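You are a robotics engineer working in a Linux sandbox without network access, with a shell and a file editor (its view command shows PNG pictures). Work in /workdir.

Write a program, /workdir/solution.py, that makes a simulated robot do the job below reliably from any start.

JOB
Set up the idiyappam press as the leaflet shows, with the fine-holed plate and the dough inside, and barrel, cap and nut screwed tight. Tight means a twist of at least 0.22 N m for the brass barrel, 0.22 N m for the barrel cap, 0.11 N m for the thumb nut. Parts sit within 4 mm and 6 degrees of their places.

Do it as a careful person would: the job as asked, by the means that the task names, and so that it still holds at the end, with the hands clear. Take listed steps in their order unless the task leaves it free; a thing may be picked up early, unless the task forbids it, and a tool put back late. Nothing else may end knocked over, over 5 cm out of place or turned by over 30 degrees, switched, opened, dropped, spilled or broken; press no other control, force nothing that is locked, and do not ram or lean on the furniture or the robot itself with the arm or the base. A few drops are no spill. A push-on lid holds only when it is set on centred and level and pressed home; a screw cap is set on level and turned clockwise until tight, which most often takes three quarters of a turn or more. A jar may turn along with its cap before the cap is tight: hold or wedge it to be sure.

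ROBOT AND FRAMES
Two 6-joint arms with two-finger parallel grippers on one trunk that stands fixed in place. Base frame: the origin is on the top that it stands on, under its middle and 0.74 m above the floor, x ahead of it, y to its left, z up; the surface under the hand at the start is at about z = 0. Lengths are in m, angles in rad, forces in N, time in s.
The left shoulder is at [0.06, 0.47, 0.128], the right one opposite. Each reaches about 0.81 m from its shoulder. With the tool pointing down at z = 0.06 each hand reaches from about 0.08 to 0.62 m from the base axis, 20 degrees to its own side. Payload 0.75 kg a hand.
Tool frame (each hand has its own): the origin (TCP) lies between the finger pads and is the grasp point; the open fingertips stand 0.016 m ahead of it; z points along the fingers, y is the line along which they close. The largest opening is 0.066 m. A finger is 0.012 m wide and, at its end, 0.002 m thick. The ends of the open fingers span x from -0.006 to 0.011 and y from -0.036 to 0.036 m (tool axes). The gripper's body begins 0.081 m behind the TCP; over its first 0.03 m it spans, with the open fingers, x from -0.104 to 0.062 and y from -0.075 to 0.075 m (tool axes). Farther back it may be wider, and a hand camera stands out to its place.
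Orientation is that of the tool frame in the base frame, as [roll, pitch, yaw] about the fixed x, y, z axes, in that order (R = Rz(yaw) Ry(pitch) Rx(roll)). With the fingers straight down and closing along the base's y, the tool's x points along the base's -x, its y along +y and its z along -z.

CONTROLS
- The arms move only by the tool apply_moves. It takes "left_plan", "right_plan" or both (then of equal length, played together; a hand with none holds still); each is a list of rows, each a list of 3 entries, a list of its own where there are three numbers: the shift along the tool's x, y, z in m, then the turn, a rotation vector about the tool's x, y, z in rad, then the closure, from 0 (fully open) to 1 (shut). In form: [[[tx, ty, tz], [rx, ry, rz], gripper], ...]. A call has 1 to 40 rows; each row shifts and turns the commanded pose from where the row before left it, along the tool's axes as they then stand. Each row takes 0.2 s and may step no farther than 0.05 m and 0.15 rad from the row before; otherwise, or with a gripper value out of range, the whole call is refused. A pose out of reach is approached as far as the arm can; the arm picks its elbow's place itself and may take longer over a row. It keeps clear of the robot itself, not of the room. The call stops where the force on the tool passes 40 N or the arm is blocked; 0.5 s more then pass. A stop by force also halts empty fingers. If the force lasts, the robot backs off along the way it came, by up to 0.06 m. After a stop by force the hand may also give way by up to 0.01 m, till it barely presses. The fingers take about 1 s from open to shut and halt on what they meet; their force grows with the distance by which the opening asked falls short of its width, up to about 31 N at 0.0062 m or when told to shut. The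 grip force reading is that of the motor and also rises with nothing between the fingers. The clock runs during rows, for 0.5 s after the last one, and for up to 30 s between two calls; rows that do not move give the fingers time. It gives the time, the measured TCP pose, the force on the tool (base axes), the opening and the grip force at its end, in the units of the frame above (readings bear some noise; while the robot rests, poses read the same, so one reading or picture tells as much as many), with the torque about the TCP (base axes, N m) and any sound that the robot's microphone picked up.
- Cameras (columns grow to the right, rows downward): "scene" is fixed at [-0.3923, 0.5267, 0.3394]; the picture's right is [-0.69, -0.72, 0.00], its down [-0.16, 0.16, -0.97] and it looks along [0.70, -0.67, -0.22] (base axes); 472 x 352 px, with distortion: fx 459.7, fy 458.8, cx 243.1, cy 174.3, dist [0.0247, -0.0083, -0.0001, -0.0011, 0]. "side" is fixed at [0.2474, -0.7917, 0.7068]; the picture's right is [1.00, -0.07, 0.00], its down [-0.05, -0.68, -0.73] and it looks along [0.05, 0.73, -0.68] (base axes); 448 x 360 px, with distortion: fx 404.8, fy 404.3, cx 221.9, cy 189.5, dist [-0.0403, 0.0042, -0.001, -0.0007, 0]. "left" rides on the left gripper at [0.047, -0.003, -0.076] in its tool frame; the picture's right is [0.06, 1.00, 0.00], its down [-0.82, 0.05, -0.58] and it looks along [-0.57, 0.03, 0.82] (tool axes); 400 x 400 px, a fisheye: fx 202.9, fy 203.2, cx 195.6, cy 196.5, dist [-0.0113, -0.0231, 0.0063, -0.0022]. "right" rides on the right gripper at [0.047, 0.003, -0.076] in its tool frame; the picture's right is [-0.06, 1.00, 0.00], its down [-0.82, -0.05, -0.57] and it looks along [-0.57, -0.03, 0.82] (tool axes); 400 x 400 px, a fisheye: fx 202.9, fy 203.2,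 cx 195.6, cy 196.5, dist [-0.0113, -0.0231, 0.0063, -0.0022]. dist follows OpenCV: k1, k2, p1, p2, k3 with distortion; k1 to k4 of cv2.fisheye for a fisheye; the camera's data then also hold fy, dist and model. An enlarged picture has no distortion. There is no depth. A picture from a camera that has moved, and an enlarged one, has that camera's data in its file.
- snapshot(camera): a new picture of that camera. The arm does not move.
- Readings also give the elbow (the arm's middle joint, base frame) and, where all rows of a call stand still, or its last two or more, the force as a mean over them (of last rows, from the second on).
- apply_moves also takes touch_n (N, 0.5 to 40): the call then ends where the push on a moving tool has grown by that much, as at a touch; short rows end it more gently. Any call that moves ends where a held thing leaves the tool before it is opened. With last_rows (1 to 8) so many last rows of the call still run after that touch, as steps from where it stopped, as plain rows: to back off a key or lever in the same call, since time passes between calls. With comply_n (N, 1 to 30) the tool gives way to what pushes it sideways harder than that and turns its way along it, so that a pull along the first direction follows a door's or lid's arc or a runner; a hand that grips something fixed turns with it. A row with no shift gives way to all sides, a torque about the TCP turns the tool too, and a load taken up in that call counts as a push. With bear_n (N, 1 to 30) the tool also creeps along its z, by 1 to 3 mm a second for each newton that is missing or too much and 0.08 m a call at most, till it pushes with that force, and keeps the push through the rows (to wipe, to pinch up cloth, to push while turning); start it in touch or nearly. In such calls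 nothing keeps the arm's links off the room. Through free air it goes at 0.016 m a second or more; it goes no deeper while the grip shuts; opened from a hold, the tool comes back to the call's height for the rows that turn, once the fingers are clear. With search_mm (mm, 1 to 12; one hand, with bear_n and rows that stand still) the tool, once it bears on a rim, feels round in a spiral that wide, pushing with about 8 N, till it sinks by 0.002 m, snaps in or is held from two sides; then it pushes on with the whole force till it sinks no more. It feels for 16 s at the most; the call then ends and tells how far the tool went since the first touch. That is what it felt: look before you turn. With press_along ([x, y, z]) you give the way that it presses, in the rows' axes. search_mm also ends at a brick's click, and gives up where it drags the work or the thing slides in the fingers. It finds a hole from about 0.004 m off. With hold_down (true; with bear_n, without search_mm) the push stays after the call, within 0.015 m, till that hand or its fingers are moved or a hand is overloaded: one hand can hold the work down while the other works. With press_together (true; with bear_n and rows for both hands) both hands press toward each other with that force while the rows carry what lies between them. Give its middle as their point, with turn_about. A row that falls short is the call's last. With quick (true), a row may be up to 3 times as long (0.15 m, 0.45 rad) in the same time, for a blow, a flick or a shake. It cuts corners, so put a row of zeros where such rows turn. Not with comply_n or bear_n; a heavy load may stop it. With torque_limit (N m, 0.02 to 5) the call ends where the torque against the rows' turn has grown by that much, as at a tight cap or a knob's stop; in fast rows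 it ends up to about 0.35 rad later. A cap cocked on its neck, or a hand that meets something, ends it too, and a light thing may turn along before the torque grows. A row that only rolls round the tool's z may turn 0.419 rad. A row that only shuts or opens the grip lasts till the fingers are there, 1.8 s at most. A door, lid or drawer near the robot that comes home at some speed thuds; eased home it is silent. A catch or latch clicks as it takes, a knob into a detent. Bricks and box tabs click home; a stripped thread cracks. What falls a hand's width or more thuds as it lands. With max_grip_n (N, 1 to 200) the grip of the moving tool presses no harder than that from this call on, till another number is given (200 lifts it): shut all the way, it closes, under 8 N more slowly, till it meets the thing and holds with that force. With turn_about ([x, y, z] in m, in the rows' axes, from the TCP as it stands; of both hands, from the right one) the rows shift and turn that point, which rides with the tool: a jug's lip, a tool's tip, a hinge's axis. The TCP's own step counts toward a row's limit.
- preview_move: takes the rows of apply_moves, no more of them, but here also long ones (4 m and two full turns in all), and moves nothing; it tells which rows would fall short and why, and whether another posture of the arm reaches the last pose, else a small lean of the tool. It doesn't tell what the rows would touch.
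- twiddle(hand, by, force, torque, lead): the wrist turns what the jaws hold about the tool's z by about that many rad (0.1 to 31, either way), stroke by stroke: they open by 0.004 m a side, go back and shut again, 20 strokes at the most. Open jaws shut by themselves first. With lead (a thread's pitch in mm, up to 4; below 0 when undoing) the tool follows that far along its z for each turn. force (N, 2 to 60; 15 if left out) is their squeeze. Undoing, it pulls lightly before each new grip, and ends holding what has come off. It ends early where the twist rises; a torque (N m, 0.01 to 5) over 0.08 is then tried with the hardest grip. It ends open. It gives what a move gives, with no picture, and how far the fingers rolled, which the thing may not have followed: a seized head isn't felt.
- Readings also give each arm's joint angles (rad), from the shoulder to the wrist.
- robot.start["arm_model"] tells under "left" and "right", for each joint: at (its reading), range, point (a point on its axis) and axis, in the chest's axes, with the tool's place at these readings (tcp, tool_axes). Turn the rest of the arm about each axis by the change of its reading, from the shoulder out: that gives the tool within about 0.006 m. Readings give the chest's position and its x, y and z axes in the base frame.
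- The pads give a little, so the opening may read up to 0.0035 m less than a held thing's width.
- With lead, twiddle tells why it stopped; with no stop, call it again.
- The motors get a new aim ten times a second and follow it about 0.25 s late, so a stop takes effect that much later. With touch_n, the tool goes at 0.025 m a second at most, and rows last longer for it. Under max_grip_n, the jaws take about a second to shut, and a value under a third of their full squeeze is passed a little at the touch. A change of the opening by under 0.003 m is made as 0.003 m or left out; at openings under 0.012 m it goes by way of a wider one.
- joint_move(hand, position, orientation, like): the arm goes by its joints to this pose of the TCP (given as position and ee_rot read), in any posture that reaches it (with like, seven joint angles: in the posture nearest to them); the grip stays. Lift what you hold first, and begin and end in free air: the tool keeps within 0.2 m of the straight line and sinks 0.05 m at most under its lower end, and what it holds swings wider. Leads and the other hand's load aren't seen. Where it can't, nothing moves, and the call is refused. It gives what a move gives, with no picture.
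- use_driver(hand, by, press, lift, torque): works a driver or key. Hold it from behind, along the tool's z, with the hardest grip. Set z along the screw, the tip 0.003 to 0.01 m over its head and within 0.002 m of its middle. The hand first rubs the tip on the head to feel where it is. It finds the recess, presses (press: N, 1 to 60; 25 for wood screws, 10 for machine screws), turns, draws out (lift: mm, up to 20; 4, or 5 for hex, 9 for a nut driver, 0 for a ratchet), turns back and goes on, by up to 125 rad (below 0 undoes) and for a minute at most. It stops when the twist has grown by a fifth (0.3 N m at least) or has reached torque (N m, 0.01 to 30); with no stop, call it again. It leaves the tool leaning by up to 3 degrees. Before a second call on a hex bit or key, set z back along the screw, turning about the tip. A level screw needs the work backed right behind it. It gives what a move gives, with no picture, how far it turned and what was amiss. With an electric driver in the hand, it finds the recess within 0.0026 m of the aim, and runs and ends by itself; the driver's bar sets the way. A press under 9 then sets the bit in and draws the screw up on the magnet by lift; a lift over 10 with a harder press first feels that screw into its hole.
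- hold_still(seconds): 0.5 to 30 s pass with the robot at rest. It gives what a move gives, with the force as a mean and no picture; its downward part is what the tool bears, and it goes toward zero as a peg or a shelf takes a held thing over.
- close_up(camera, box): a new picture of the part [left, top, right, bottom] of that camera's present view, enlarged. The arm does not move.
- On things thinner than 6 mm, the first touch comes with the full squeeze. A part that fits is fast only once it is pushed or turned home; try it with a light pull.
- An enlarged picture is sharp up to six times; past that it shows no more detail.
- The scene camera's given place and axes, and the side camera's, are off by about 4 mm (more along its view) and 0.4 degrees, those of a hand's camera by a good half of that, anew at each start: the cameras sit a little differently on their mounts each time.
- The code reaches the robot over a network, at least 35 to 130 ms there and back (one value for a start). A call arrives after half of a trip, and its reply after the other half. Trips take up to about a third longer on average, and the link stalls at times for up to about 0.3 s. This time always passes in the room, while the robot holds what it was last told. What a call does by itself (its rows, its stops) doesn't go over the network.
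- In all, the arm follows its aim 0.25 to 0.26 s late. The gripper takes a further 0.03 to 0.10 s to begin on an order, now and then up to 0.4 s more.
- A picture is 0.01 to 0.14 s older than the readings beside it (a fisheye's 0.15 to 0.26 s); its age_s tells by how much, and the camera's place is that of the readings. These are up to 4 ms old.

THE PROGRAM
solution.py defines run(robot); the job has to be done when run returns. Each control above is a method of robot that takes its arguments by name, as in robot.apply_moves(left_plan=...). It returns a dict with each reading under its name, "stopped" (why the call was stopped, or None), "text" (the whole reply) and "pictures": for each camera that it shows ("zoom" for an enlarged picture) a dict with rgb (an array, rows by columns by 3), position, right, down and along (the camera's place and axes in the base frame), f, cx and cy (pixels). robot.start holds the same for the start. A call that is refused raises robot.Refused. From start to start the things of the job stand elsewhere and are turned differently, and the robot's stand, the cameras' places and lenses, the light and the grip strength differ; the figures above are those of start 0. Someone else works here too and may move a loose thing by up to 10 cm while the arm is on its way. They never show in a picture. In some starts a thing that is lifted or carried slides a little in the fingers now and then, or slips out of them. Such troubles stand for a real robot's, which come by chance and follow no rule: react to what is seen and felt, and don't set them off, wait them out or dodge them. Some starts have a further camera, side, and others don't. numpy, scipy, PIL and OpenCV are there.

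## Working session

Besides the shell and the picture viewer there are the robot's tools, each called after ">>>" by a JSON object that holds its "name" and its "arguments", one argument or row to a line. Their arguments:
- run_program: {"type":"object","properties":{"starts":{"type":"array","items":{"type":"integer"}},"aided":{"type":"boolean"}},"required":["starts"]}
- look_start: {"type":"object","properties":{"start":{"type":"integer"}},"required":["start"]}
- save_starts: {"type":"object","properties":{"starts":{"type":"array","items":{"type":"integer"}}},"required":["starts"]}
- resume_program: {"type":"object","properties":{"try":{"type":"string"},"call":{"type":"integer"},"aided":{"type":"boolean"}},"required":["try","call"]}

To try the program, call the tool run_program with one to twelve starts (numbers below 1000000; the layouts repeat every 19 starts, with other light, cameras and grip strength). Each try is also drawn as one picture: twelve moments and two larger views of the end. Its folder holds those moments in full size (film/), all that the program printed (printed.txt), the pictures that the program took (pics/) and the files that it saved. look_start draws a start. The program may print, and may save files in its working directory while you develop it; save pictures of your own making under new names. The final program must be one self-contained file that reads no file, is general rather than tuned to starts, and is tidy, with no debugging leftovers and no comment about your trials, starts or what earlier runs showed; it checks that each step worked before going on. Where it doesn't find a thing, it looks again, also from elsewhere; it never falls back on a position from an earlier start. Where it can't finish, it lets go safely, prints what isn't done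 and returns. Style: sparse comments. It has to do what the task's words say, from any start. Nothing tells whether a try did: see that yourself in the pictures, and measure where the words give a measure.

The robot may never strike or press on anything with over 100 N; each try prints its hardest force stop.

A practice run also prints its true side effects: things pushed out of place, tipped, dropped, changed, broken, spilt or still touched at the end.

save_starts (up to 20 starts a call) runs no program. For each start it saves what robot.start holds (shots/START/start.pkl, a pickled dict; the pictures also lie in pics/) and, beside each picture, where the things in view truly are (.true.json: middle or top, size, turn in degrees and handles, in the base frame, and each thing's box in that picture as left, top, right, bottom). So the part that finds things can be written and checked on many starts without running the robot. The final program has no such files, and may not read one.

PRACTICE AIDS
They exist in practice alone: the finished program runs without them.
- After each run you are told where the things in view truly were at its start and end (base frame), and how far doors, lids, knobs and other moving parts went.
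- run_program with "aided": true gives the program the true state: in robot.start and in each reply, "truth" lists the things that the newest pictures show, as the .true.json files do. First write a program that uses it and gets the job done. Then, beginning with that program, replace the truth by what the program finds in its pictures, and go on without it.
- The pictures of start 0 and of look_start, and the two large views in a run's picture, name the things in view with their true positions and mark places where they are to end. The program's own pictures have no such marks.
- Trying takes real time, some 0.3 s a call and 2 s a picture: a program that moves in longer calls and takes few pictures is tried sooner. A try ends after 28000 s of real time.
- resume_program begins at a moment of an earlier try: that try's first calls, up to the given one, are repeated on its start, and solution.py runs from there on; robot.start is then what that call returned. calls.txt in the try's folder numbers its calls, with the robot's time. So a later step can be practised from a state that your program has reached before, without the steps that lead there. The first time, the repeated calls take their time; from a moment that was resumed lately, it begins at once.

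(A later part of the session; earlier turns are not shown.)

```bash
cd /workdir && cat src/e_arm.py src/f_room.py src/i_plan.py
```

```text
# ---------------------------------------------------------------- arms

UPPER_ARM, FOREARM, HAND, ELBOW_BEND = 0.3059, 0.300, 0.1997, 0.196
JOINT_LOW = np.array([-1.3, -1.75, 0.45, -2.98, 0.15, -2.98])
JOINT_HIGH = np.array([1.322, 1.17, 3.0, 2.98, 2.16, 2.98])
SLACK = np.array([0.025, 0.05, 0.2, 0.12, 0.12, 0.12])
DOWN = rot_y(np.pi)
SPIRAL = [radius * MM * rot_z(k * np.pi / 4)[0] for k, radius in enumerate([*np.linspace(0.8, 2.6, 22), 1.3, 0])]


def camera_pose(picture):
    axes = np.array([picture["right"], picture["down"], picture["along"]]).T
    return pose(picture["position"], Rotation.from_matrix(axes).as_matrix())


class Arm:
    """One arm. Joint angles are as read; tool poses are true ones, by way of the calibration."""

    def __init__(self, robot, side):
        self.robot, self.side, self.sign = robot, side, 1 if side == "right" else -1
        self.shoulder = np.array([0.06, -0.47 * self.sign, 0.128])
        self.offsets = np.zeros(6)
        self.aim, self.mate = None, None
        self.lead, self.trim = np.zeros(6), np.zeros(6)
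        self.closure, self.load, self.in_hand, self.taken_from = 0.0, None, None, None
        self.read(robot.start)
        self.lens = robot.start["pictures"][side]
        self.mount, self.seen_mount = inverse(self.tool) @ camera_pose(self.lens), None

    def chain(self, q):
        """Elbow, wrist and tool pose at the joint angles q."""
        base = rot_z(self.sign * q[0])
        fore = base @ rot_y(q[1] + q[2])
        elbow = self.shoulder + UPPER_ARM * (base @ rot_y(q[1] + ELBOW_BEND))[:, 2]
        wrist = elbow + FOREARM * fore[:, 2]
        R = fore @ rot_z(self.sign * q[3]) @ rot_y(q[4]) @ rot_z(self.sign * q[5])
        return elbow, wrist, pose(wrist + HAND * R[:, 2], R)

    def angles(self, T):
        w = T[:3, 3] - HAND * T[:3, 2] - self.shoulder
        c = np.clip((w @ w - UPPER_ARM ** 2 - FOREARM ** 2) / (2 * UPPER_ARM * FOREARM), -1, 1)
        bend = np.arccos(c)
        rise = np.arctan2(np.hypot(w[0], w[1]), w[2]) - np.arctan2(FOREARM * np.sin(bend), UPPER_ARM + FOREARM * c)
        M = (rot_z(heading(w)) @ rot_y(rise + bend)).T @ T[:3, :3]
        return np.array([self.sign * heading(w), rise - ELBOW_BEND, bend + ELBOW_BEND,
                         self.sign * heading(M[:, 2]), lean(M), self.sign * np.arctan2(M[2, 1], -M[2, 0])])

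    def tool_at(self, q):
        return self.chain(q + self.offsets)[2]

    def reach(self, T, slack=1.0):
        """The joint angles for the tool pose T, or None."""
        q = self.angles(T) - self.offsets
        return q if ((q > JOINT_LOW + slack * SLACK) & (q < JOINT_HIGH - slack * SLACK)).all() else None

    def read(self, reply):
        self.reply = reply
        R = Rotation.from_euler("xyz", reply[self.side + "_ee_rot"]).as_matrix()
        self.q = self.angles(pose(reply[self.side + "_position"], R))
        self.tool = self.tool_at(self.q)
        self.width = reply[self.side + "_gripper_width"]
        if self.load:
            self.load.T = self.tool @ self.in_hand

    def holding(self, T):
        """The tool pose that has the load at T."""
        return T @ inverse(self.in_hand)

    def pull(self, q):
        """How far the command has to lie beyond q to make up for sag and friction."""
        fore = FOREARM * np.sin(q[1] + q[2])
        span = fore + UPPER_ARM * np.sin(q[1] + ELBOW_BEND)
        sag = np.array([0, -38 * span, -27 * fore, 0, 0, 0])
        friction = np.array([2.5, 3 + 22 * abs(span), 5.2, 2.5, 2.8, 2])
        return (sag + friction * self.lead) * 1e-3 + self.trim

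    def take_aim(self):
        """Puts the commanded pose, unknown after a stop, where the arm stands."""
        self.lead = np.zeros(6)
        q = self.q + self.pull(self.q)
        aim = self.chain(q)[2]
        self.read(self.robot.joint_move(
            hand=self.side, position=aim[:3, 3].tolist(), like=np.insert(q, 2, 0).tolist(),
            orientation=Rotation.from_matrix(aim[:3, :3]).as_euler("xyz").tolist()))
        self.aim = aim

    def plan(self, steps):
        return {self.side + "_plan": [[S[:3, 3].tolist(), rot_log(S[:3, :3]).tolist(), self.closure] for S in steps]}

    def is_allowed(self, poses):
        """Whether the robot, which keeps clear of itself by its own measure, would take the tool through the poses."""
        path = [self.angles(T) - self.offsets for T in poses]
        aims = [self.aim] + [self.chain(q + self.pull(q))[2] for q in path]
        reply = self.robot.preview_move(**self.plan(inverse(A) @ B for A, B in zip(aims, aims[1:])))
        return "fall short" not in reply["text"]

    def play(self, steps, **options):
        """Plays steps in the tool's frame; tells whether the call was stopped."""
        aim, self.aim = self.aim, None
        for i in range(0, len(steps), 40):
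            self.read(self.robot.apply_moves(**self.plan(steps[i:i + 40]), **options))
            if self.reply["stopped"] or "out of reach" in self.reply["text"]:
                self.mate.aim = None
                return True
        if aim is not None:
            self.aim = functools.reduce(np.matmul, steps, aim)
        return False

    def follow(self, path, rest=0, free=True):
        """Goes through the postures; in free air, what it misses the last one by is learnt."""
        if self.aim is None:
            self.take_aim()
        aims, last = [self.aim], self.q
        for q in path:
            self.lead = np.clip(self.lead + (q - last) / 0.002, -1, 1)
            last = q
            aims += line(aims[-1], self.chain(q + self.pull(q))[2], 0.048)
        stopped = self.play([inverse(A) @ B for A, B in zip(aims, aims[1:])] + [np.eye(4)] * rest)
        if stopped or np.abs(last - self.q)[:3].max() > 0.08:
            self.aim = None
            raise Trouble(f"the {self.side} arm was stopped on its way")
        if self.load and not self.load.fills(self.width):
            raise Trouble(f"the {self.load.name} has slipped out of the fingers")
        if free:
            self.learn(last, 0.3)

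    def learn(self, q, share):
        self.trim += share * np.clip(q - self.q, -0.02, 0.02)

    def relax(self):
        """Eases the command, so that the arm neither pushes nor creeps."""
        self.lead = np.zeros(6)
        self.follow([self.q], free=False)

    def roll(self, angle, step, pitch=0.0, push=0.0, **options):
        """Turns the tool clockwise about its own axis, along a thread; tells whether it was stopped."""
        n = int(abs(angle) / step) + 1
        turns = [pose(pitch * angle / (2 * np.pi * n) * UP, rot_z(angle / n))] * n
        return self.play([pose(push * UP)] + turns, **options)

    def trace(self, poses, **options):
        path = [self.reach(T, 0) for T in poses]
        if any(q is None for q in path) or np.abs(np.diff([self.q] + path, axis=0)).max() > 0.6:
            raise Trouble(f"the {self.side} arm cannot go straight to its place")
        self.follow(path, **options)

    def slide(self, T, step=0.015, **options):
        self.trace(line(self.tool, T, step), **options)

    def settle(self, T, within, tries=6):
        """Moves to T and corrects till the tool is that near to it, sideways."""
        for _ in range(tries):
            self.slide(T)
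            miss = gap(T, self.tool)
            if norm(miss[:3] * [1, 1, 0.5]) < within:
                break

    def feel_round(self, T):
        self.trace([shifted(T, shift) for shift in SPIRAL], rest=1, free=False)

    def drag(self, shift):
        """Slides what is gripped over the table, bearing a part of its weight; gives how far it went."""
        start = self.tool
        aim = shifted(start, 0.006 * UP)
        for _ in range(int(norm(shift) / 0.008) + 6):
            self.trace([aim], free=False)
            left = (shift - gap(self.tool, start)[:3]) * [1, 1, 0]
            if norm(left) < 0.003:
                break
            aim = shifted(aim, left * min(0.8, 0.008 / norm(left)))
        self.relax()
        return gap(self.tool, start)[:3] * [1, 1, 0]

    def open_to(self, width, rest=0):
        self.closure = float(np.clip(1 - width / OPENING, 0, 1))
        self.play([np.eye(4)] * (1 + rest))

    def shut(self, force):
        self.closure = 1.0
        self.play([np.eye(4)] * 3, max_grip_n=force)

    def snapshot(self):
        return View(self.robot.snapshot(camera=self.side)["pictures"][self.side], self)

    def sight(self, q, P):
        """The share of the points that the camera sees from the posture q, past the fingers and the load."""
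        view = View(self.lens, self)
        view.q = q
        view.place()
        clear = self.load.shape.hit(view.tool @ self.in_hand, P, view.eye - P) > 1
        return np.mean(clear & view.sample(view.free, view.project(P)))

    def close_up(self, points, border):
        """An enlarged picture of the points and a border round them."""
        whole = View(self.lens, self)
        uv = whole.project(points)
        border = border * whole.focal[0] / norm(points.mean(0) - whole.eye)
        low = np.clip(uv.min(0) - border, 0, whole.size - 30)
        high = np.clip(uv.max(0) + border, low + 30, whole.size)
        reply = self.robot.close_up(camera=self.side, box=[int(v) for v in (*low, *high)])
        return View(reply["pictures"]["zoom"], self)


# ---------------------------------------------------------------- keeping clear

FINGER_BOXES = np.array([[(-7, 0, 6), (12, 4, 15)], [(-15, 0, -12), (15, 10, 6)], [(-19, 1, -23), (18, 15, -12)],
                         [(-25, 1, -35), (21, 19, -23)], [(-38, 4, -81), (29, 34, -35)]]) * MM
BODY_BOXES = np.array([[(-38, -80, -118), (38, 80, -77)], [(-110, -40, -115), (66, 40, -77)],
                       [(-125, -45, -165), (66, 45, -115)], [(30, -25, -95), (72, 25, -60)]]) * MM
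BODY_CORNERS = np.array([c for box in BODY_BOXES for c in itertools.product(*box.T)])
BODY_POINTS = Shape(*(Block(*box / MM) for box in BODY_BOXES), grain=30).points
POST = Shape(rod((0, 0, 0), (0, 0, 50), 52), rod((0, 0, 50), (0, 0, 110), 38), rod((0, 0, 100), (-190, 0, 600), 22),
             grain=18).points
PEDESTAL = Shape(rod((0, 0, 0), (0, 0, 15), 105), rod((0, 0, 15), (0, 0, 90), 68), grain=22).points
LINK_RADIUS = 0.045


def box_distance(P, boxes):
    if not len(P):
        return 1.0
    outside = np.maximum(np.maximum(boxes[:, 0] - P[:, None], P[:, None] - boxes[:, 1]), 0)
    return np.sqrt((outside ** 2).sum(2).min())


def link_distance(P, a, b):
    t = np.clip((P - a) @ (b - a) / ((b - a) @ (b - a)), 0, 1)
    return norm(P - a - t[:, None] * (b - a), axis=1).min() - LINK_RADIUS


def arm_points(arm):
    elbow, wrist, T = arm.chain(arm.q)
    joints = [arm.shoulder, elbow, wrist, backed(T, 0.16)[:3, 3]]
    links = [rod(a / MM, b / MM, LINK_RADIUS / MM) for a, b in zip(joints, joints[1:])]
    hand = np.concatenate([BODY_POINTS, *finger_pieces(arm.width)])
    return np.r_[Shape(*links, grain=35).points, apply(arm.tool, hand)]


class Room:
    """What one arm has to keep clear of."""

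    def __init__(self, arm, others, things, wall):
        self.arm, self.wall = arm, wall
        robot = [POST, *map(arm_points, others)] + [PEDESTAL + arm.shoulder * [1, side, 0] for side in (-1, 1)]
        self.points = np.concatenate(robot + [apply(thing.T, thing.shape.points) for thing in things])

    def hand_gap(self, T, width):
        P = (self.points - T[:3, 3]) @ T[:3, :3]
        P = P[(np.abs(P - [-0.025, 0, -0.07]) < [0.14, 0.125, 0.135]).all(1)]
        beside = np.c_[P[:, 0], np.abs(P[:, 1]) - width / 2, P[:, 2]]
        body = apply(T, BODY_CORNERS)
        lowest = apply(T, np.concatenate(FINGER) * [1, 0, 1])[:, 2].min() - abs(T[2, 1]) * (width / 2 + 3 * MM)
        return min(box_distance(P, BODY_BOXES), box_distance(beside, FINGER_BOXES), lowest + 2 * MM,
                   body[:, 2].min(), self.wall - body[:, 0].max(), 0.04)

    def load_gap(self, shape, T):
        P = (self.points - T[:3, 3]) @ T[:3, :3]
        P = P[norm(P - shape.middle, axis=1) < shape.radius + 0.04]
        return min(shape.tree.query(P)[0].min(initial=1) - 2 * MM, 0.04)

    def gap(self, q, width, in_hand=None):
        """The least distance from the arm at q, and what it carries, to anything else."""
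        elbow, wrist, _ = self.arm.chain(q)
        T = self.arm.tool_at(q)
        least = min(self.hand_gap(T, width), link_distance(self.points, elbow, wrist),
                    link_distance(self.points, wrist, backed(T, 0.16)[:3, 3]))
        if in_hand is not None:
            shape, S = self.arm.load.shape, T @ in_hand
            least = min(least, self.load_gap(shape, S), apply(S, shape.points)[:, 2].min())
        return least

    def raised(self, q, height, aside=0):
        """A posture like q with the tool at least that high, drawn in toward the shoulder where it has to be."""
        T = self.arm.tool_at(q)
        inward = unit((self.arm.shoulder - T[:3, 3]) * [1, 1, 0])
        for pull_in in (0, 0.03, 0.07, 0.12):
            higher = self.arm.reach(shifted(T, max(height - T[2, 3], 0) * UP + pull_in * inward + aside), 0.3)
            if higher is not None and np.abs(higher - q).max() < 1.2:
                return higher
        return q

    def spaced(self, corners, step):
        path = []
        for a, b in zip(corners, corners[1:]):
            middle = self.arm.chain((a + b) / 2)[2]
            d = np.abs(gap(self.arm.chain(a)[2], middle)) + np.abs(gap(self.arm.chain(b)[2], middle))
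            n = int(max(norm(d[:3]) / step, norm(d[3:]) / 0.11, np.abs(b - a).max() / 0.14)) + 1
            if np.abs(b - a).max() > 1e-6:
                path += [a + (b - a) * k / n for k in range(1, n + 1)]
        return path or [corners[-1]]

    def route(self, goal):
        """The clearest of some ways to the posture goal."""
        arm = self.arm
        start, measure = arm.q, lambda q: self.gap(q, arm.width, arm.in_hand)
        ends = min(measure(start), measure(goal))
        ways = [[start, self.raised(start, height), self.raised(goal, height), goal]
                for height in (0.15, 0.19, 0.23, 0.27, 0.31)]
        for a, b in [way[1:3] for way in ways[::2]]:
            drawn_in = [np.r_[q[0], -0.35, 1.75, 0, 1.74, q[5]] for q in (a, b)]
            ways += [[start, a, drawn_in[0], b, goal], [start, a, drawn_in[1], b, goal],
                     [start, a, *drawn_in, b, goal]]
        a, b = ways[3][1:3]
        for aside in 0.1 * circle(1, 1):
            ways += [[start, self.raised(start, 0.27, aside), b, goal], [start, a, self.raised(goal, 0.27, aside), goal]]
        ways.insert(0 if apart(arm.tool, arm.tool_at(goal)) < 0.06 else 5, [start, goal])
        best, best_gap = None, min(0.006, 0.5 * ends)
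        for way in ways:
            path = self.spaced(way, 0.03 if arm.load else 0.04)
            least = 1.0
            for q in self.spaced(way, 0.015):
                near_end = min(np.abs(q - start).max(), np.abs(q - goal).max())
                least = min(least, measure(q) + max(0.02 - ends, 0) * max(1 - near_end / 0.12, 0))
                if least <= best_gap:
                    break
            else:
                best, best_gap = path, least
                if least > 0.018:
                    break
        if best is None:
            raise Trouble(f"there is no clear way for the {arm.side} arm")
        return best


# ---------------------------------------------------------------- choosing grips

APPROACH, LIFT = 0.06, 0.04
MIDDLE = np.array([0.28, 0, 0])
TILTS = np.r_[np.arange(-165, 181, 15), 40, 130, -140] * DEG  # the last three just allow a low part to be turned over


def strain(q):
    """A cost that grows as joints come near their limits."""
    margin = np.minimum(q - JOINT_LOW, JOINT_HIGH - q) / SLACK
    return float(np.exp(-margin / 1.5).sum())


def grips(part, T):
    """Grips on the part at T, with their tilts, that have the fingers closing about level and pointing down."""
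    for turn in around(2) if part.period == np.pi else heading(T[2]) + around(24):
        ahead, beside, up = T[2, :3] @ rot_z(turn)
        for tilt in TILTS:
            if abs(beside) < 0.3 and np.sin(tilt) * ahead + np.cos(tilt) * up > 0.48:
                yield tilt, part.grip(turn, tilt)


def holds(part, T, rooms, slack=0.5, away=APPROACH, above=LIFT, slant=np.pi):
    """For each arm and tilt, the cost and the pose of the best grip on the part at T."""
    best = {}
    for room in rooms:
        arm, options = room.arm, []
        for tilt, G in grips(part, T):
            tool = T @ G
            q = arm.reach(tool, slack) if abs(tilt) < slant + 0.01 else None
            if q is not None:
                near = [arm.reach(S, slack) for S in (backed(tool, away), shifted(tool, above * UP))]
                if all(p is not None and np.abs(p - q).max() < 1 for p in near):
                    slope = np.arccos(-tool[2, 2].clip(-1, 1))
                    stretch = np.exp((norm(tool[:2, 3] - arm.shoulder[:2]) - part.reach) / 0.02)
                    cost = strain(q) + 0.3 * strain(near[1]) + slope + slope ** 2 + stretch + 5 * abs(tool[2, 1])
                    options.append((cost, tilt, G, q, near[0]))
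        for cost, tilt, G, q, before in sorted(options, key=lambda option: option[0]):
            if cost < best.get((arm, tilt), (np.inf,))[0]:
                clear = min(room.gap(q, part.opening), room.gap(before, part.opening))
                cost += 1.5 * np.exp(-clear / 0.006)
                if clear > 2.5 * MM and cost < best.get((arm, tilt), (np.inf,))[0]:
                    best[arm, tilt] = cost, G
    return best


def free_places(part, rest, room, turns):
    """Poses on the table, well apart, at which the part has room in that way of resting."""
    low = KDTree(room.points[room.points[:, 2] < 0.1, :2])
    grid = np.mgrid[0.1:0.47:0.01, -0.34:0.35:0.01].reshape(2, -1).T
    for T in [spin(turn) @ rest for turn in turns]:
        footprint = np.unique((apply(T, part.shape.points)[:, :2] / 0.012).round(), axis=0) * 0.012
        space = low.query(grid[:, None] + footprint, distance_upper_bound=0.04)[0].min(1).clip(0, 0.04)
        spots = []
        for i in np.argsort(0.15 * np.abs(grid[:, 1]) - space):
            if space[i] > 0.015 and all(norm(grid[i] - s) > 0.04 + 0.25 * len(turns) ** 0.5 * abs(s[1]) for s in spots):
                spots.append(grid[i])
                yield shifted(T, np.r_[grid[i], 0])


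def next_hop(part, goals, rooms, away):
    """The arm and grip for taking the part now and where to put it down (None: it can go straight on), or None.

    goals holds a cost for each arm and tilt with which the part can be put on.
    """
    here = holds(part, part.T, rooms, away=away, above=min(away, LIFT))
    onward = {key: (cost, None) for key, cost in goals.items()}
    stops = []
    for rests in ([], part.rests[:1], part.rests[1:2]):
        for rest in rests:
            turns = around(6) if rest[2, 2] < 0.99 else around(12)[:6] if part.period == np.pi else [0]
            stops += [(T, holds(part, T, rooms, 1.2)) for T in free_places(part, rest, rooms[0], turns)]
        for _, (T, there) in itertools.product(range(3), stops):
            rest_cost = min((there[key][0] + onward[key][0] for key in there if key in onward), default=np.inf)
            for key, (cost, G) in there.items():
                total = cost + rest_cost + 2 + norm(T[:2, 3] - part.T[:2, 3])
                if total < onward.get(key, (np.inf,))[0]:
                    onward[key] = total, (T, G)
        ways = [(here[key][0] + onward[key][0], i, key) for i, key in enumerate(here) if key in onward]
        if ways:
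            key = min(ways)[2]
            return key[0], here[key][1], onward[key][1]
    return None


def rakes(part, rooms):
    """Ways to draw the part toward the table's middle under one fingertip, best first: arm, tool pose and shift."""
    centre, options = part.centre(), []
    top = np.r_[centre[:2], apply(part.T, part.shape.points)[:, 2].max()]
    for way in around(144):
        shifts = [-0.08 * rot_z(way + veer)[:, 0] for veer in (0, -0.5, 0.5)]
        shifts = [shift for shift in shifts if norm(centre + shift - MIDDLE) < norm(centre - MIDDLE) - 0.03 and all(
            rooms[0].load_gap(part.shape, T) > 3 * MM for T in line(part.T, shifted(part.T, shift), 0.02))]
        for shift, room, slope, roll in itertools.product(shifts[:1], rooms, np.arange(0.8, 1.2, 0.05),
                                                          np.array([-120, -90, -60, 60, 90, 120]) * DEG):
            R = rot_z(way) @ rot_y(np.pi - slope) @ rot_z(roll)
            tool = pose(top - R @ (3.5 * MM, -np.sign(roll) * (OPENING / 2 + 2 * MM), FINGER_REACH), R)
            qs = [room.arm.reach(shifted(tool, d), 0.3) for d in (0, shift / 2, shift, shift + LIFT * UP)]
            if all(q is not None for q in qs) and np.ptp(qs, axis=0).max() < 1:
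                if min(room.gap(q, OPENING) for q in qs) > 3 * MM:
                    hand = apply(tool, np.concatenate([BODY_POINTS, *finger_pieces(OPENING)]))
                    options.append((-norm(hand - room.arm.shoulder, axis=1).min(), room.arm, tool, shift))
    return [option[1:] for option in sorted(options, key=lambda option: option[0])]


def side_hold(room, part, point, slopes):
    """The best heading and grip for a hold from the side, below a hand that turns the nut, or None.

    point is the TCP's place in the part's frame, with the part's x turned to that heading.
    """
    arm, options = room.arm, []
    turner = pose(np.r_[part.T[:2, 3], 0.228], DOWN)
    room.points = np.concatenate([room.points, *(apply(turner @ spin(a), BODY_POINTS) for a in around(12))])
    for way, slope, roll in itertools.product(around(36), slopes, around(2)):
        G = pose(point, rot_y(np.pi / 2 + slope) @ rot_z(roll))
        qs = [arm.reach(backed(pose(part.T[:3, 3], rot_z(way)) @ G, away), 0.5) for away in (0, APPROACH)]
        if all(q is not None for q in qs) and np.ptp(qs, axis=0).max() < 1:
            clear = min(room.gap(q, 0.04) for q in qs)
            if clear > 3 * MM:
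                options.append((max(map(strain, qs)) + 3 * np.exp(-clear / 0.01) + abs(slope), way, G))
    return min(options, key=lambda option: option[0])[1:] if options else None
```

```bash
cd /workdir && cat src/g_find.py src/h_cell.py
```

```text
# ---------------------------------------------------------------- finding things

ON_TABLE = [0.01, 0.01, 0.0001, 0.002, 0.002, 0.3]
NEAR_BY = [0.008, 0.008, 0.003, 0.015, 0.015, 0.3]
ROUGHLY = [0.02, 0.02, 0.02, 0.1, 0.1, 0.3]
ANYHOW = [0.02, 0.02, 0.02, 0.3, 0.3, 0.3]


def overlap(view, thing, T):
    """How well the thing at T covers its colour in the view (None if out of sight), and a better T."""
    pieces = [view.project(apply(T, P)) for P in thing.patch.pieces]
    uv, middle = np.concatenate(pieces), apply(T, thing.patch.middle)
    if view.sample(view.free, uv).mean() < 0.55:
        return None, T
    pad = int(0.012 * view.focal[0] / norm(middle - view.eye)) + 1
    low, high = np.clip(uv.min(0) - pad, 0, None).astype(int), np.clip(uv.max(0) + pad, 0, view.size).astype(int)
    window = np.s_[low[1]:high[1], low[0]:high[0]]
    free = view.free[window]
    drawn = paint(np.zeros(free.shape, np.uint8), [piece - low for piece in pieces], 1)
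    seen = view.colours[thing.colour][window] & free & (cv2.dilate(drawn, np.ones((2 * pad + 1,) * 2)) > 0)
    drawn = (drawn > 0) & free
    if not seen.any() or not drawn.any():
        return 0.0, T
    step = (np.argwhere(seen).mean(0) - np.argwhere(drawn).mean(0))[::-1]
    shift = view.at_height(view.project(middle[None]) + step, middle[2])[0] - middle
    return (seen & drawn).sum() / (seen | drawn).sum(), shifted(T, shift)


def match(views, thing, T):
    scores = [s for s in (overlap(view, thing, T)[0] for view in views) if s is not None]
    return sum(scores) / (len(scores) + 0.2)


def turned(thing, T, angle):
    middle = pose(thing.centre(T))
    return middle @ spin(angle) @ inverse(middle) @ T


def matched(thing, T, like):
    """T turned about its own axis, as far as the thing's symmetry allows, to be most like another pose."""
    turn = heading(like[:3, 0] @ T[:3, :3])
    return T @ spin(turn - wrap(turn, thing.period) if thing.period else turn)


def is_round(thing, T):
    return not thing.period and abs(T[2, 2]) > 0.99


def align(view, thing, T):
    """T shifted and turned on the table to cover the thing's colour."""
    for angle in (0.2, 0.1, 0.05):
        options = [T] if is_round(thing, T) else [turned(thing, T, a) for a in (0, -angle, angle)]
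        T = max((overlap(view, thing, S) for S in options), key=lambda result: result[0] or 0)[1]
    return T


def blobs(view, colour):
    """Middles and areas of the patches of a colour; thin glints are left out."""
    mask = (view.colours[colour] & view.free).astype(np.uint8)
    kernel = np.ones((1 + 2 * int(view.focal[0] / 100),) * 2, np.uint8)
    mask = cv2.morphologyEx(mask, cv2.MORPH_OPEN if colour in ("steel", "white") else cv2.MORPH_CLOSE, kernel)
    _, _, stats, middles = cv2.connectedComponentsWithStats(mask)
    return [(uv, area) for uv, area in zip(middles[1:], stats[1:, 4]) if area > 25]


def guesses(view, thing, allowed):
    for (uv, area), rest in itertools.product(blobs(view, thing.colour), thing.rests):
        middle = apply(rest, thing.patch.middle)
        spot = view.at_height(uv, middle[2])[0]
        extent = np.sqrt(area) * norm(spot - view.eye) / view.focal[0]
        if allowed(spot) and 0.35 < extent / thing.patch.radius < 3:
            period = thing.period if thing.period and rest[2, 2] > 0.99 else 2 * np.pi
            angles = [0] if is_round(thing, rest) else np.arange(0, period - 0.01, 0.45)
            options = [pose(spot) @ spin(a) @ pose(-middle) @ rest for a in angles]
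            scored = sorted(((overlap(view, thing, T)[0] or 0, i) for i, T in enumerate(options)), reverse=True)
            yield from (align(view, thing, options[i]) for score, i in scored[:2] if score > 0.25)


def alike(thing, A, B):
    turn = abs(wrap(heading(A[:, 0]) - heading(B[:, 0]), thing.period or 2 * np.pi))
    return norm(A[:3, 3] - B[:3, 3]) < 0.008 and A[:3, 2] @ B[:3, 2] > 0.95 and (turn < 0.3 or is_round(thing, A))


def candidates(views, thing, allowed, hiders=(), spread=ON_TABLE):
    """The likeliest poses of the thing, best first, each with a score of colour and edges."""
    scored = [(match(views, thing, T), T) for view in views for T in guesses(view, thing, allowed)]
    distinct = []
    for score, T in sorted(scored, key=lambda item: -item[0]):
        if score > 0.25 and len(distinct) < 5 and not any(alike(thing, T, S) for S in distinct):
            distinct.append(T)
    found = []
    for T in distinct:
        near = sorted(views, key=lambda view: -(overlap(view, thing, T)[0] or 0))[:4]
        blurs = WIDE[4 - min(int(near[0].focal[0] / 100), 4):]
        fit = Fit(near, thing.shape, T, spread, hiders, blurs)
        found.append(((match(views, thing, fit.T) + fit.quality) / 2, fit.T))
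    return sorted(found, key=lambda item: 0.05 * lean(item[1]) - item[0])


def legs_heading(sights):
    """The stand's turn that puts its legs on brass; each sight is a view and the stand's place in it."""
    legs = Shape(*LEGS, grain=4).points

    def on_brass(turn):
        return sum(view.sample(view.free * (2 * view.colours["brass"] - 1), view.project(p + legs @ rot_z(turn).T)).sum()
                   for view, p in sights)

    return max(around(120)[:40], key=on_brass)


class Strays:
    """Pictures that are 1 where a colour shows that no known thing explains, and -1 where it is absent."""

    def __init__(self, views, colour, known):
        self.views, self.pictures = views, []
        for view in views:
            grain = view.focal[0] / 150
            kernel = np.ones((int(2 * grain),) * 2)
            shown = cv2.morphologyEx(view.colours[colour].astype(np.uint8), cv2.MORPH_CLOSE, kernel)
            pieces = [view.project(apply(thing.T, P)) for thing in known for P in thing.patch.pieces]
            self.pictures.append(cv2.GaussianBlur(paint((2.0 * shown - 1) * view.free, pieces, 0), (0, 0), grain))

    def likeliest_spot(self):
        grid = np.moveaxis(np.mgrid[-0.1:0.6:0.005, -0.66:0.66:0.005, 0.008:0.04:0.012], 0, -1)
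        P = grid.reshape(-1, 3)
        votes = sum(view.sample(picture, view.project(P)) for view, picture in zip(self.views, self.pictures))
        votes = cv2.GaussianBlur(votes.reshape(grid.shape[:3]), (0, 0), 1.4)
        return P[votes.argmax()] if votes.max() > 0.5 else None

    def covered(self, clouds):
        """For each cloud of points, about how much of the colour it covers, less what it covers besides."""
        total = 0
        for view, picture in zip(self.views, self.pictures):
            uv = view.project(clouds.reshape(-1, 3))
            share = view.sample(picture, uv).reshape(len(clouds), -1).mean(1)
            uv = uv.reshape(len(clouds), -1, 2) / view.focal
            uv -= uv.mean(1, keepdims=True)
            total += share * np.sqrt(np.abs(np.linalg.det(uv.transpose(0, 2, 1) @ uv)))
        return total

    def poses(self, thing, spot, count=300):
        """Unlike poses near the spot in which the thing covers its colour, by a random search; best first."""
        random = np.random.default_rng(0)
        X = random.choice(thing.shape.points, 90) - thing.shape.middle
        R, p, best = Rotation.random(count, random).as_matrix(), np.tile(spot, (count, 1)), np.full(count, -np.inf)
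        agility = random.choice([0, 0.5], (count, 1))  # half of them keep their turn, so that no way of lying is lost
        for step in np.geomspace(1, 0.04, 150):
            new_R = Rotation.from_rotvec(step * agility * random.normal(size=p.shape)).as_matrix() @ R
            new_p = p + step * 0.012 * random.normal(size=p.shape)
            new_p[:, 2] = np.maximum(new_p[:, 2], -(new_R[:, 2] @ X.T).min(1))
            score = self.covered(X @ new_R.transpose(0, 2, 1) + new_p[:, None])
            better = score > best
            R[better], p[better], best[better] = new_R[better], new_p[better], score[better]
        steepest, found = max(np.pi / 2, *map(lean, thing.rests)) + 0.2, []
        for i in np.argsort(-best):
            T = pose(p[i], R[i]) @ pose(-thing.shape.middle)
            if best[i] > 0.5 * best.max() and lean(T) < steepest and all(T[:3, 2] @ S[:3, 2] < 0.93 for S in found):
                found.append(T)
        return found


def find_leaflet(views, leaflet):
    """The pose at which the sheet is pale and what lies round its lower part is not, or None."""
    face = [(x, 0, z) for x in np.linspace(-0.195, 0.195, 7) for z in (0.015, 0.06, 0.14)]
    sides = [(x, 0, z) for x in (-0.235, 0.235) for z in (0.01, 0.03, 0.06, 0.09)]
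    front = [(x, -0.115, 0) for x in np.linspace(-0.2, 0.2, 7)]
    points = np.r_[apply(SHEET[1], face + sides), front]
    sign = np.r_[np.ones(len(face)), np.full(len(sides) + len(front), -1.4)]
    places = [pose((x, y, 0), rot_z(a)) for x in np.arange(0.36, 0.85, 0.018) for y in np.arange(-0.45, 0.45, 0.025)
              for a in np.arange(-2.0, -1.1, 0.08)]
    P, seen, pale = np.concatenate([apply(T, points) for T in places]), 0.3, 0
    for view in views:
        uv = view.project(P)
        free = view.sample(view.free, uv)
        seen, pale = seen + free, pale + free * (view.sample(view.colours["pale"], uv) - 0.5)
    scores = (pale / seen).reshape(len(places), -1) @ sign / len(sign)
    if scores.max() > 0.2:
        return Fit(views, leaflet.shape, places[scores.argmax()], ON_TABLE, blurs=(5, 3, 2, 1)).T
    return None


def hole_count(view, T):
    """How many separate holes show in the face of a plate at T."""
    x, y = np.mgrid[-0.02:0.02:160j, -0.02:0.02:160j]
    top = 8 * MM if T[:3, 2] @ (view.eye - T[:3, 3]) > 0 else 0
    uv = view.project(apply(T, np.c_[x.ravel(), y.ravel(), np.full(x.size, top)]))
    face = cv2.remap(view.lab[..., 0], uv.reshape(160, 160, 2).astype(np.float32), None, cv2.INTER_LINEAR)
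    ground = cv2.morphologyEx(face, cv2.MORPH_CLOSE, np.ones((15, 15)))
    dark = (face < 0.86 * ground) & (np.hypot(x, y) < 0.02)
    areas = cv2.connectedComponentsWithStats(dark.astype(np.uint8))[2][1:, 4]
    return int(((areas > 6) & (areas < 150)).sum())


def calibrate_mount(arm):
    """Finds where the camera sits on the hand from the open fingertips."""
    tips = Shape(*(Wire((FINGERTIP + [0, arm.width / 2 / MM, 0]) * [1, side, 1]) for side in (-1, 1)))
    view = arm.close_up(apply(arm.tool, tips.points), 0.006)
    view.free[:] = True
    spread = [0.003] * 3 + [0.002] * 3
    fits = [Fit([view], tips, arm.tool @ pose((x, y, 0)), spread, blurs=WIDE)
            for x, y in itertools.product((-0.003, 0, 0.003), repeat=2)]
    best = max(fits, key=quality)
    if best.quality > 0.6:
        arm.mount = arm.seen_mount = inverse(best.T) @ view.T


def most_unlike(postures, count):
    """So many of the postures, as unlike each other as may be, in the order of the wrist's roll."""
    scaled = np.reshape(postures, (-1, 6)) * [2, 2, 2, 1.5, 1.5, 0.5]
    chosen = [0][:len(postures)]
    while len(chosen) < min(count, len(postures)):
        chosen.append(np.min([norm(scaled - scaled[i], axis=1) for i in chosen], 0).argmax())
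    return sorted((postures[i] for i in chosen), key=lambda q: q[5])


def calibrate_joints(arms, sights, stand):
    """Fits the arms' joint offsets to sights (view, fit) of the stand; gives its pose and each sight's miss."""
    spread = np.tile([0.02, 0.006, 0.006, 0.045, 0.02, 0.05] + [0.0004] * 3 + [0.003] * 3, len(arms))
    floor = np.diag([0.0003 ** 2] * 3 + [0.002 ** 2] * 3)
    weights = [np.linalg.inv(np.linalg.cholesky(4 * np.linalg.inv(fit.information + np.eye(6)) + floor))
               for _, fit in sights]
    seen = [inverse(view.T) @ fit.T for view, fit in sights]

    def settle(x):
        for arm, y in zip(arms, x[3:].reshape(-1, 12)):
            arm.offsets, arm.mount = y[:6], nudge(arm.seen_mount, y[6:])
        T = pose((x[0], x[1], 0), rot_z(x[2]))
        return T, [gap(view.arm.tool_at(view.q) @ view.arm.mount @ S, T) for (view, _), S in zip(sights, seen)]

    def residuals(x):
        return np.concatenate([W @ miss for W, miss in zip(weights, settle(x)[1])] + [x[3:] / spread])

    start = np.r_[stand[:2, 3], heading(stand[:, 0]), np.concatenate([np.r_[a.offsets, np.zeros(6)] for a in arms])]
    T, misses = settle(least_squares(residuals, start, loss="soft_l1", x_scale=0.01).x)
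    for arm in arms:
        arm.read(arm.reply)
    return T, norm(np.array(misses)[:, :3], axis=1)


# ---------------------------------------------------------------- the work place

SURVEY = [(0.38, 0.38, 0), (0.32, 0.12, 0), (0.19, 0.1, np.pi), (0.2, 0.3, np.pi)]
SECOND_SURVEY = [(0.17, 0.2, 0), (0.3, 0.56, 0), (0.42, 0.2, 0), (0.3, 0.2, np.pi), (0.1, 0.22, -2.4),
                 (0.26, 0.55, np.pi)]
SURE = 0.48


class Cell:
    """The two arms and what is known of the things round them."""

    def __init__(self, robot):
        self.robot, self.kit = robot, Kit()
        self.arms = [Arm(robot, "left"), Arm(robot, "right")]
        self.arms[0].mate, self.arms[1].mate = self.arms[::-1]
        self.fitted, self.calibrated = [], False

    def known(self, *without):
        return [thing for thing in self.kit.things if thing.T is not None and thing not in without]

    def hiders(self, *without):
        return [(thing.shape, thing.T) for thing in self.known(*without)]

    def room(self, arm, *without, alone=False):
        wall = 0.6 if self.kit.leaflet.T is None else self.kit.leaflet.T[0, 3] + 0.085
        return Room(arm, [] if alone else [arm.mate], self.known(arm.load, *without), wall)

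    def travel(self, arm, T):
        q = arm.reach(T, 0)
        if q is None:
            raise Trouble(f"the {arm.side} arm does not reach its place")
        arm.follow(self.room(arm).route(q), rest=2)

    def park(self, arm):
        T = pose((0.3, -0.5 * arm.sign, 0.25), DOWN)
        if norm(gap(T, arm.tool)[:3]) > 0.02:
            self.travel(arm, T)

    def survey(self, spots):
        views = []
        for arm in self.arms:
            self.park(arm.mate)
            for x, y, yaw in spots:
                with contextlib.suppress(Trouble):
                    self.travel(arm, pose((x, -y * arm.sign, 0.25), rot_z(-yaw * arm.sign) @ DOWN))
                    if arm.seen_mount is None:
                        calibrate_mount(arm)
                    views.append(arm.snapshot())
            if arm.seen_mount is None:
                raise Trouble(f"the {arm.side} camera does not show the fingertips")
        return views

    def viewpoints(self, arm, middle, distances):
        """Postures, clear of everything, from which the camera looks at a point. The other arm is parked first."""
        self.park(arm.mate)
        room, postures = self.room(arm), []
        for tilt, turn, roll, distance in itertools.product((0, 0.35, 0.7), np.arange(-2, 3) * 0.6, around(8),
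                                                            distances):
            R = rot_z(heading(middle - arm.shoulder) + turn) @ rot_y(np.pi - tilt) @ rot_z(roll)
            T = pose(middle, R) @ pose((-0.045, 0, -distance))
            q = arm.reach(T)
            if q is not None and T[0, 3] > 0.12 and room.gap(q, OPENING) > 0.033:
                postures.append(q)
        return postures

    def nearest_first(self, spot):
        return sorted(self.arms, key=lambda arm: norm(spot - arm.shoulder))

    def visit(self, arm, postures):
        """Goes to each of the postures that it can get to, and yields there."""
        for q in postures:
            with contextlib.suppress(Trouble):
                arm.follow(self.room(arm).route(q), rest=2)
                yield

    def face(self, middle):
        """Takes a hand's camera near a point; gives the arm."""
        for arm in self.nearest_first(middle):
            postures = sorted(self.viewpoints(arm, middle, (0.07, 0.1)), key=lambda q: norm(q - arm.q) + strain(q))
            for _ in self.visit(arm, postures[:3]):
                return arm
        raise Trouble("no hand can go near for a close look")

    def view_from_sides(self, thing, spot):
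        hiders, views = self.hiders(thing), []
        for arm in self.nearest_first(spot):
            eyes = [(q, (arm.tool_at(q) @ arm.mount)[:3, 3]) for q in self.viewpoints(arm, spot, (0.1, 0.14, 0.2))]
            postures = [q for q, eye in eyes if all(shape.hit(T, eye, spot - eye[None]) > 1 for shape, T in hiders)]
            for _ in self.visit(arm, most_unlike(postures, 4)):
                views.append(arm.close_up(spot[None], thing.shape.radius + 0.035))
            if len(views) > 2:
                break
        return views

    def sight_stand(self, arm, border):
        stand = self.kit.stand
        view = arm.close_up(apply(stand.T, stand.shape.points), border)
        fit = Fit([view], stand.shape, stand.T, ROUGHLY, blurs=WIDE)
        if fit.quality < 0.6:
            for _, T in candidates([view], stand, lambda spot: True, spread=ROUGHLY)[:1]:
                fit = Fit([view], stand.shape, matched(stand, T, stand.T), ROUGHLY, blurs=WIDE)
        return (view, fit) if fit.quality > 0.5 else None

    def calibrate(self):
        """Learns the arms' joint offsets by looking at the stand from many postures; tells whether they agree."""
        stand, sights, misses = self.kit.stand, [], []
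        for arm in self.arms[::-1]:
            pool = [q for q in self.viewpoints(arm, stand.centre(), (0.17, 0.22)) if arm.tool_at(q)[2, 3] > 0.16]
            for i, _ in enumerate(self.visit(arm, most_unlike(pool, 8))):
                sight = self.sight_stand(arm, 0.04 if i < 3 else 0.015)
                if sight:
                    sights.append(sight)
                    stand.T, misses = calibrate_joints(self.arms, sights, stand.T)
        counts = [sum(view.arm is arm and miss < 2 * MM for (view, _), miss in zip(sights, misses))
                  for arm in self.arms]
        return min(counts) >= 6

    def is_vacant(self, spot, *without):
        """Whether a patch of colour at the spot is neither on the leaflet nor on a thing already found."""
        if spot[0] < -0.09 or abs(spot[1]) > 0.66:
            return False
        if self.kit.leaflet.T is not None:
            x, y, _ = apply(inverse(self.kit.leaflet.T), spot)
            if y > 0.1 or (abs(x) < 0.23 and y > -0.1):
                return False
        return all(other.shape.tree.query(apply(inverse(other.T), spot))[0] > 0.012
                   and norm(spot[:2] - other.centre()[:2]) > 0.02
                   for other in self.known(self.kit.leaflet, self.kit.saucer, *without))

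    def find(self, views, thing):
        found = candidates(views, thing, lambda spot: self.is_vacant(spot, thing), self.hiders(thing))
        thing.T = found[0][1] if found and found[0][0] > SURE - 0.08 * (thing.colour == "white") else None
        return thing.T is not None

    def move_press(self, T):
        stand = self.kit.stand
        for part in self.fitted:
            part.T = T @ inverse(stand.T) @ part.T
        stand.T = T

    def find_press(self, views):
        stand, press = self.kit.stand, self.kit.press(self.fitted)
        found = [(score, T, view) for view in views
                 for score, T in candidates([view], press, lambda spot: self.is_vacant(spot, stand, *self.fitted))[:1]]
        score, T, _ = max(found, key=lambda each: each[0], default=(0, None, None))
        if score > SURE:
            T = pose(T[:3, 3], rot_z(legs_heading([(view, S[:3, 3]) for _, S, view in found if apart(S, T) < 0.05])))
            self.move_press(T if stand.T is None else matched(stand, T, stand.T))
        return score > SURE

    def find_loose(self, views):
        """Finds the things that rest on the table, the dough on its saucer and the plates on their pegs."""
        kit = self.kit
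        for thing in (kit.rest, kit.barrel, kit.cap, kit.plunger, kit.nut, kit.handle):
            if thing.T is None:
                self.find(views, thing)
        if kit.dough.T is None and self.find(views, kit.dish):
            kit.saucer.T, kit.dough.T = kit.dish.T, shifted(kit.dish.T, SAUCER_FLOOR * UP)
        for thing in (kit.saucer, kit.dough):
            if thing.T is None:
                self.find(views, thing)
        pegs = [] if kit.rest.T is None else [kit.rest.T @ pose((x, 0, PEG_TOP)) for x in PEGS]
        seen = [Fit(views, kit.plate.shape, T, ON_TABLE, blurs=(3, 2, 1)).T for T in pegs]
        plates = [plate for plate in (*kit.spares, kit.plate) if plate not in self.fitted]
        for plate, T in zip(plates, [T for T in seen if match(views, kit.plate, T) > 0.45]):
            plate.T = T

    def search(self, views, thing):
        """Looks from several sides at a stray patch of the thing's colour, and finds it there however it lies."""
        others, hiders, before = self.known(thing), self.hiders(thing), thing.T
        spot = Strays(views, thing.colour, others).likeliest_spot()
        if spot is None:
            return
        thing.T = pose(spot * [1, 1, 0])
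        views = self.view_from_sides(thing, spot)
        poses = Strays(views, thing.colour, others).poses(thing, spot) if views else []
        fits = sorted((Fit(views, thing.shape, T, ANYHOW, hiders, WIDE[1:]) for T in poses), key=quality)
        fits = sorted((best_fit(views, thing.shape, fit.T, ANYHOW, hiders) for fit in fits[-4:]), key=quality)
        thing.T = fits[-1].T if fits and fits[-1].quality > SURE else before

    def tell_plates(self):
        """Tells the fine plate from the others by its many holes."""
        kit = self.kit
        for plate in [plate for plate in (kit.plate, *kit.spares) if plate.T is not None]:
            view = self.face(plate.centre()).close_up(apply(plate.T, plate.shape.points), 0.012)
            plate.T = best_fit([view], plate.shape, plate.T, NEAR_BY, self.hiders(plate)).T
            if hole_count(view, plate.T) > 20:
                plate.T, kit.plate.T = kit.plate.T, plate.T
                return
        kit.plate.T = None

    def take_stock(self, doubted):
        """Looks the table over and finds everything anew, from further places too while something is missing."""
        kit, views = self.kit, []
        loose = [thing for thing in (*kit.parts, *kit.spares) if thing not in self.fitted]
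        for spots in (SURVEY, SECOND_SURVEY):
            views += self.survey(spots)
            for thing in self.known(kit.stand, kit.leaflet, *self.fitted):
                thing.T = None
            if kit.leaflet.T is None:
                kit.leaflet.T = find_leaflet(views, kit.leaflet)
            found = self.find_press(views)
            if found and not self.calibrated:
                self.calibrated = self.calibrate()
                if not self.calibrated:
                    raise Trouble("the sights of the stand do not agree")
                for view in views:
                    view.place()
                kit.leaflet.T = find_leaflet(views, kit.leaflet)
            if found:
                self.find_loose(views)
                if all(thing.T is not None for thing in loose):
                    break
        if not found:
            raise Trouble("the stand is not to be seen")
        for thing in loose:
            if thing.T is None or thing is doubted:
                self.search(views, thing)
        if kit.plate in loose:
            self.tell_plates()
```

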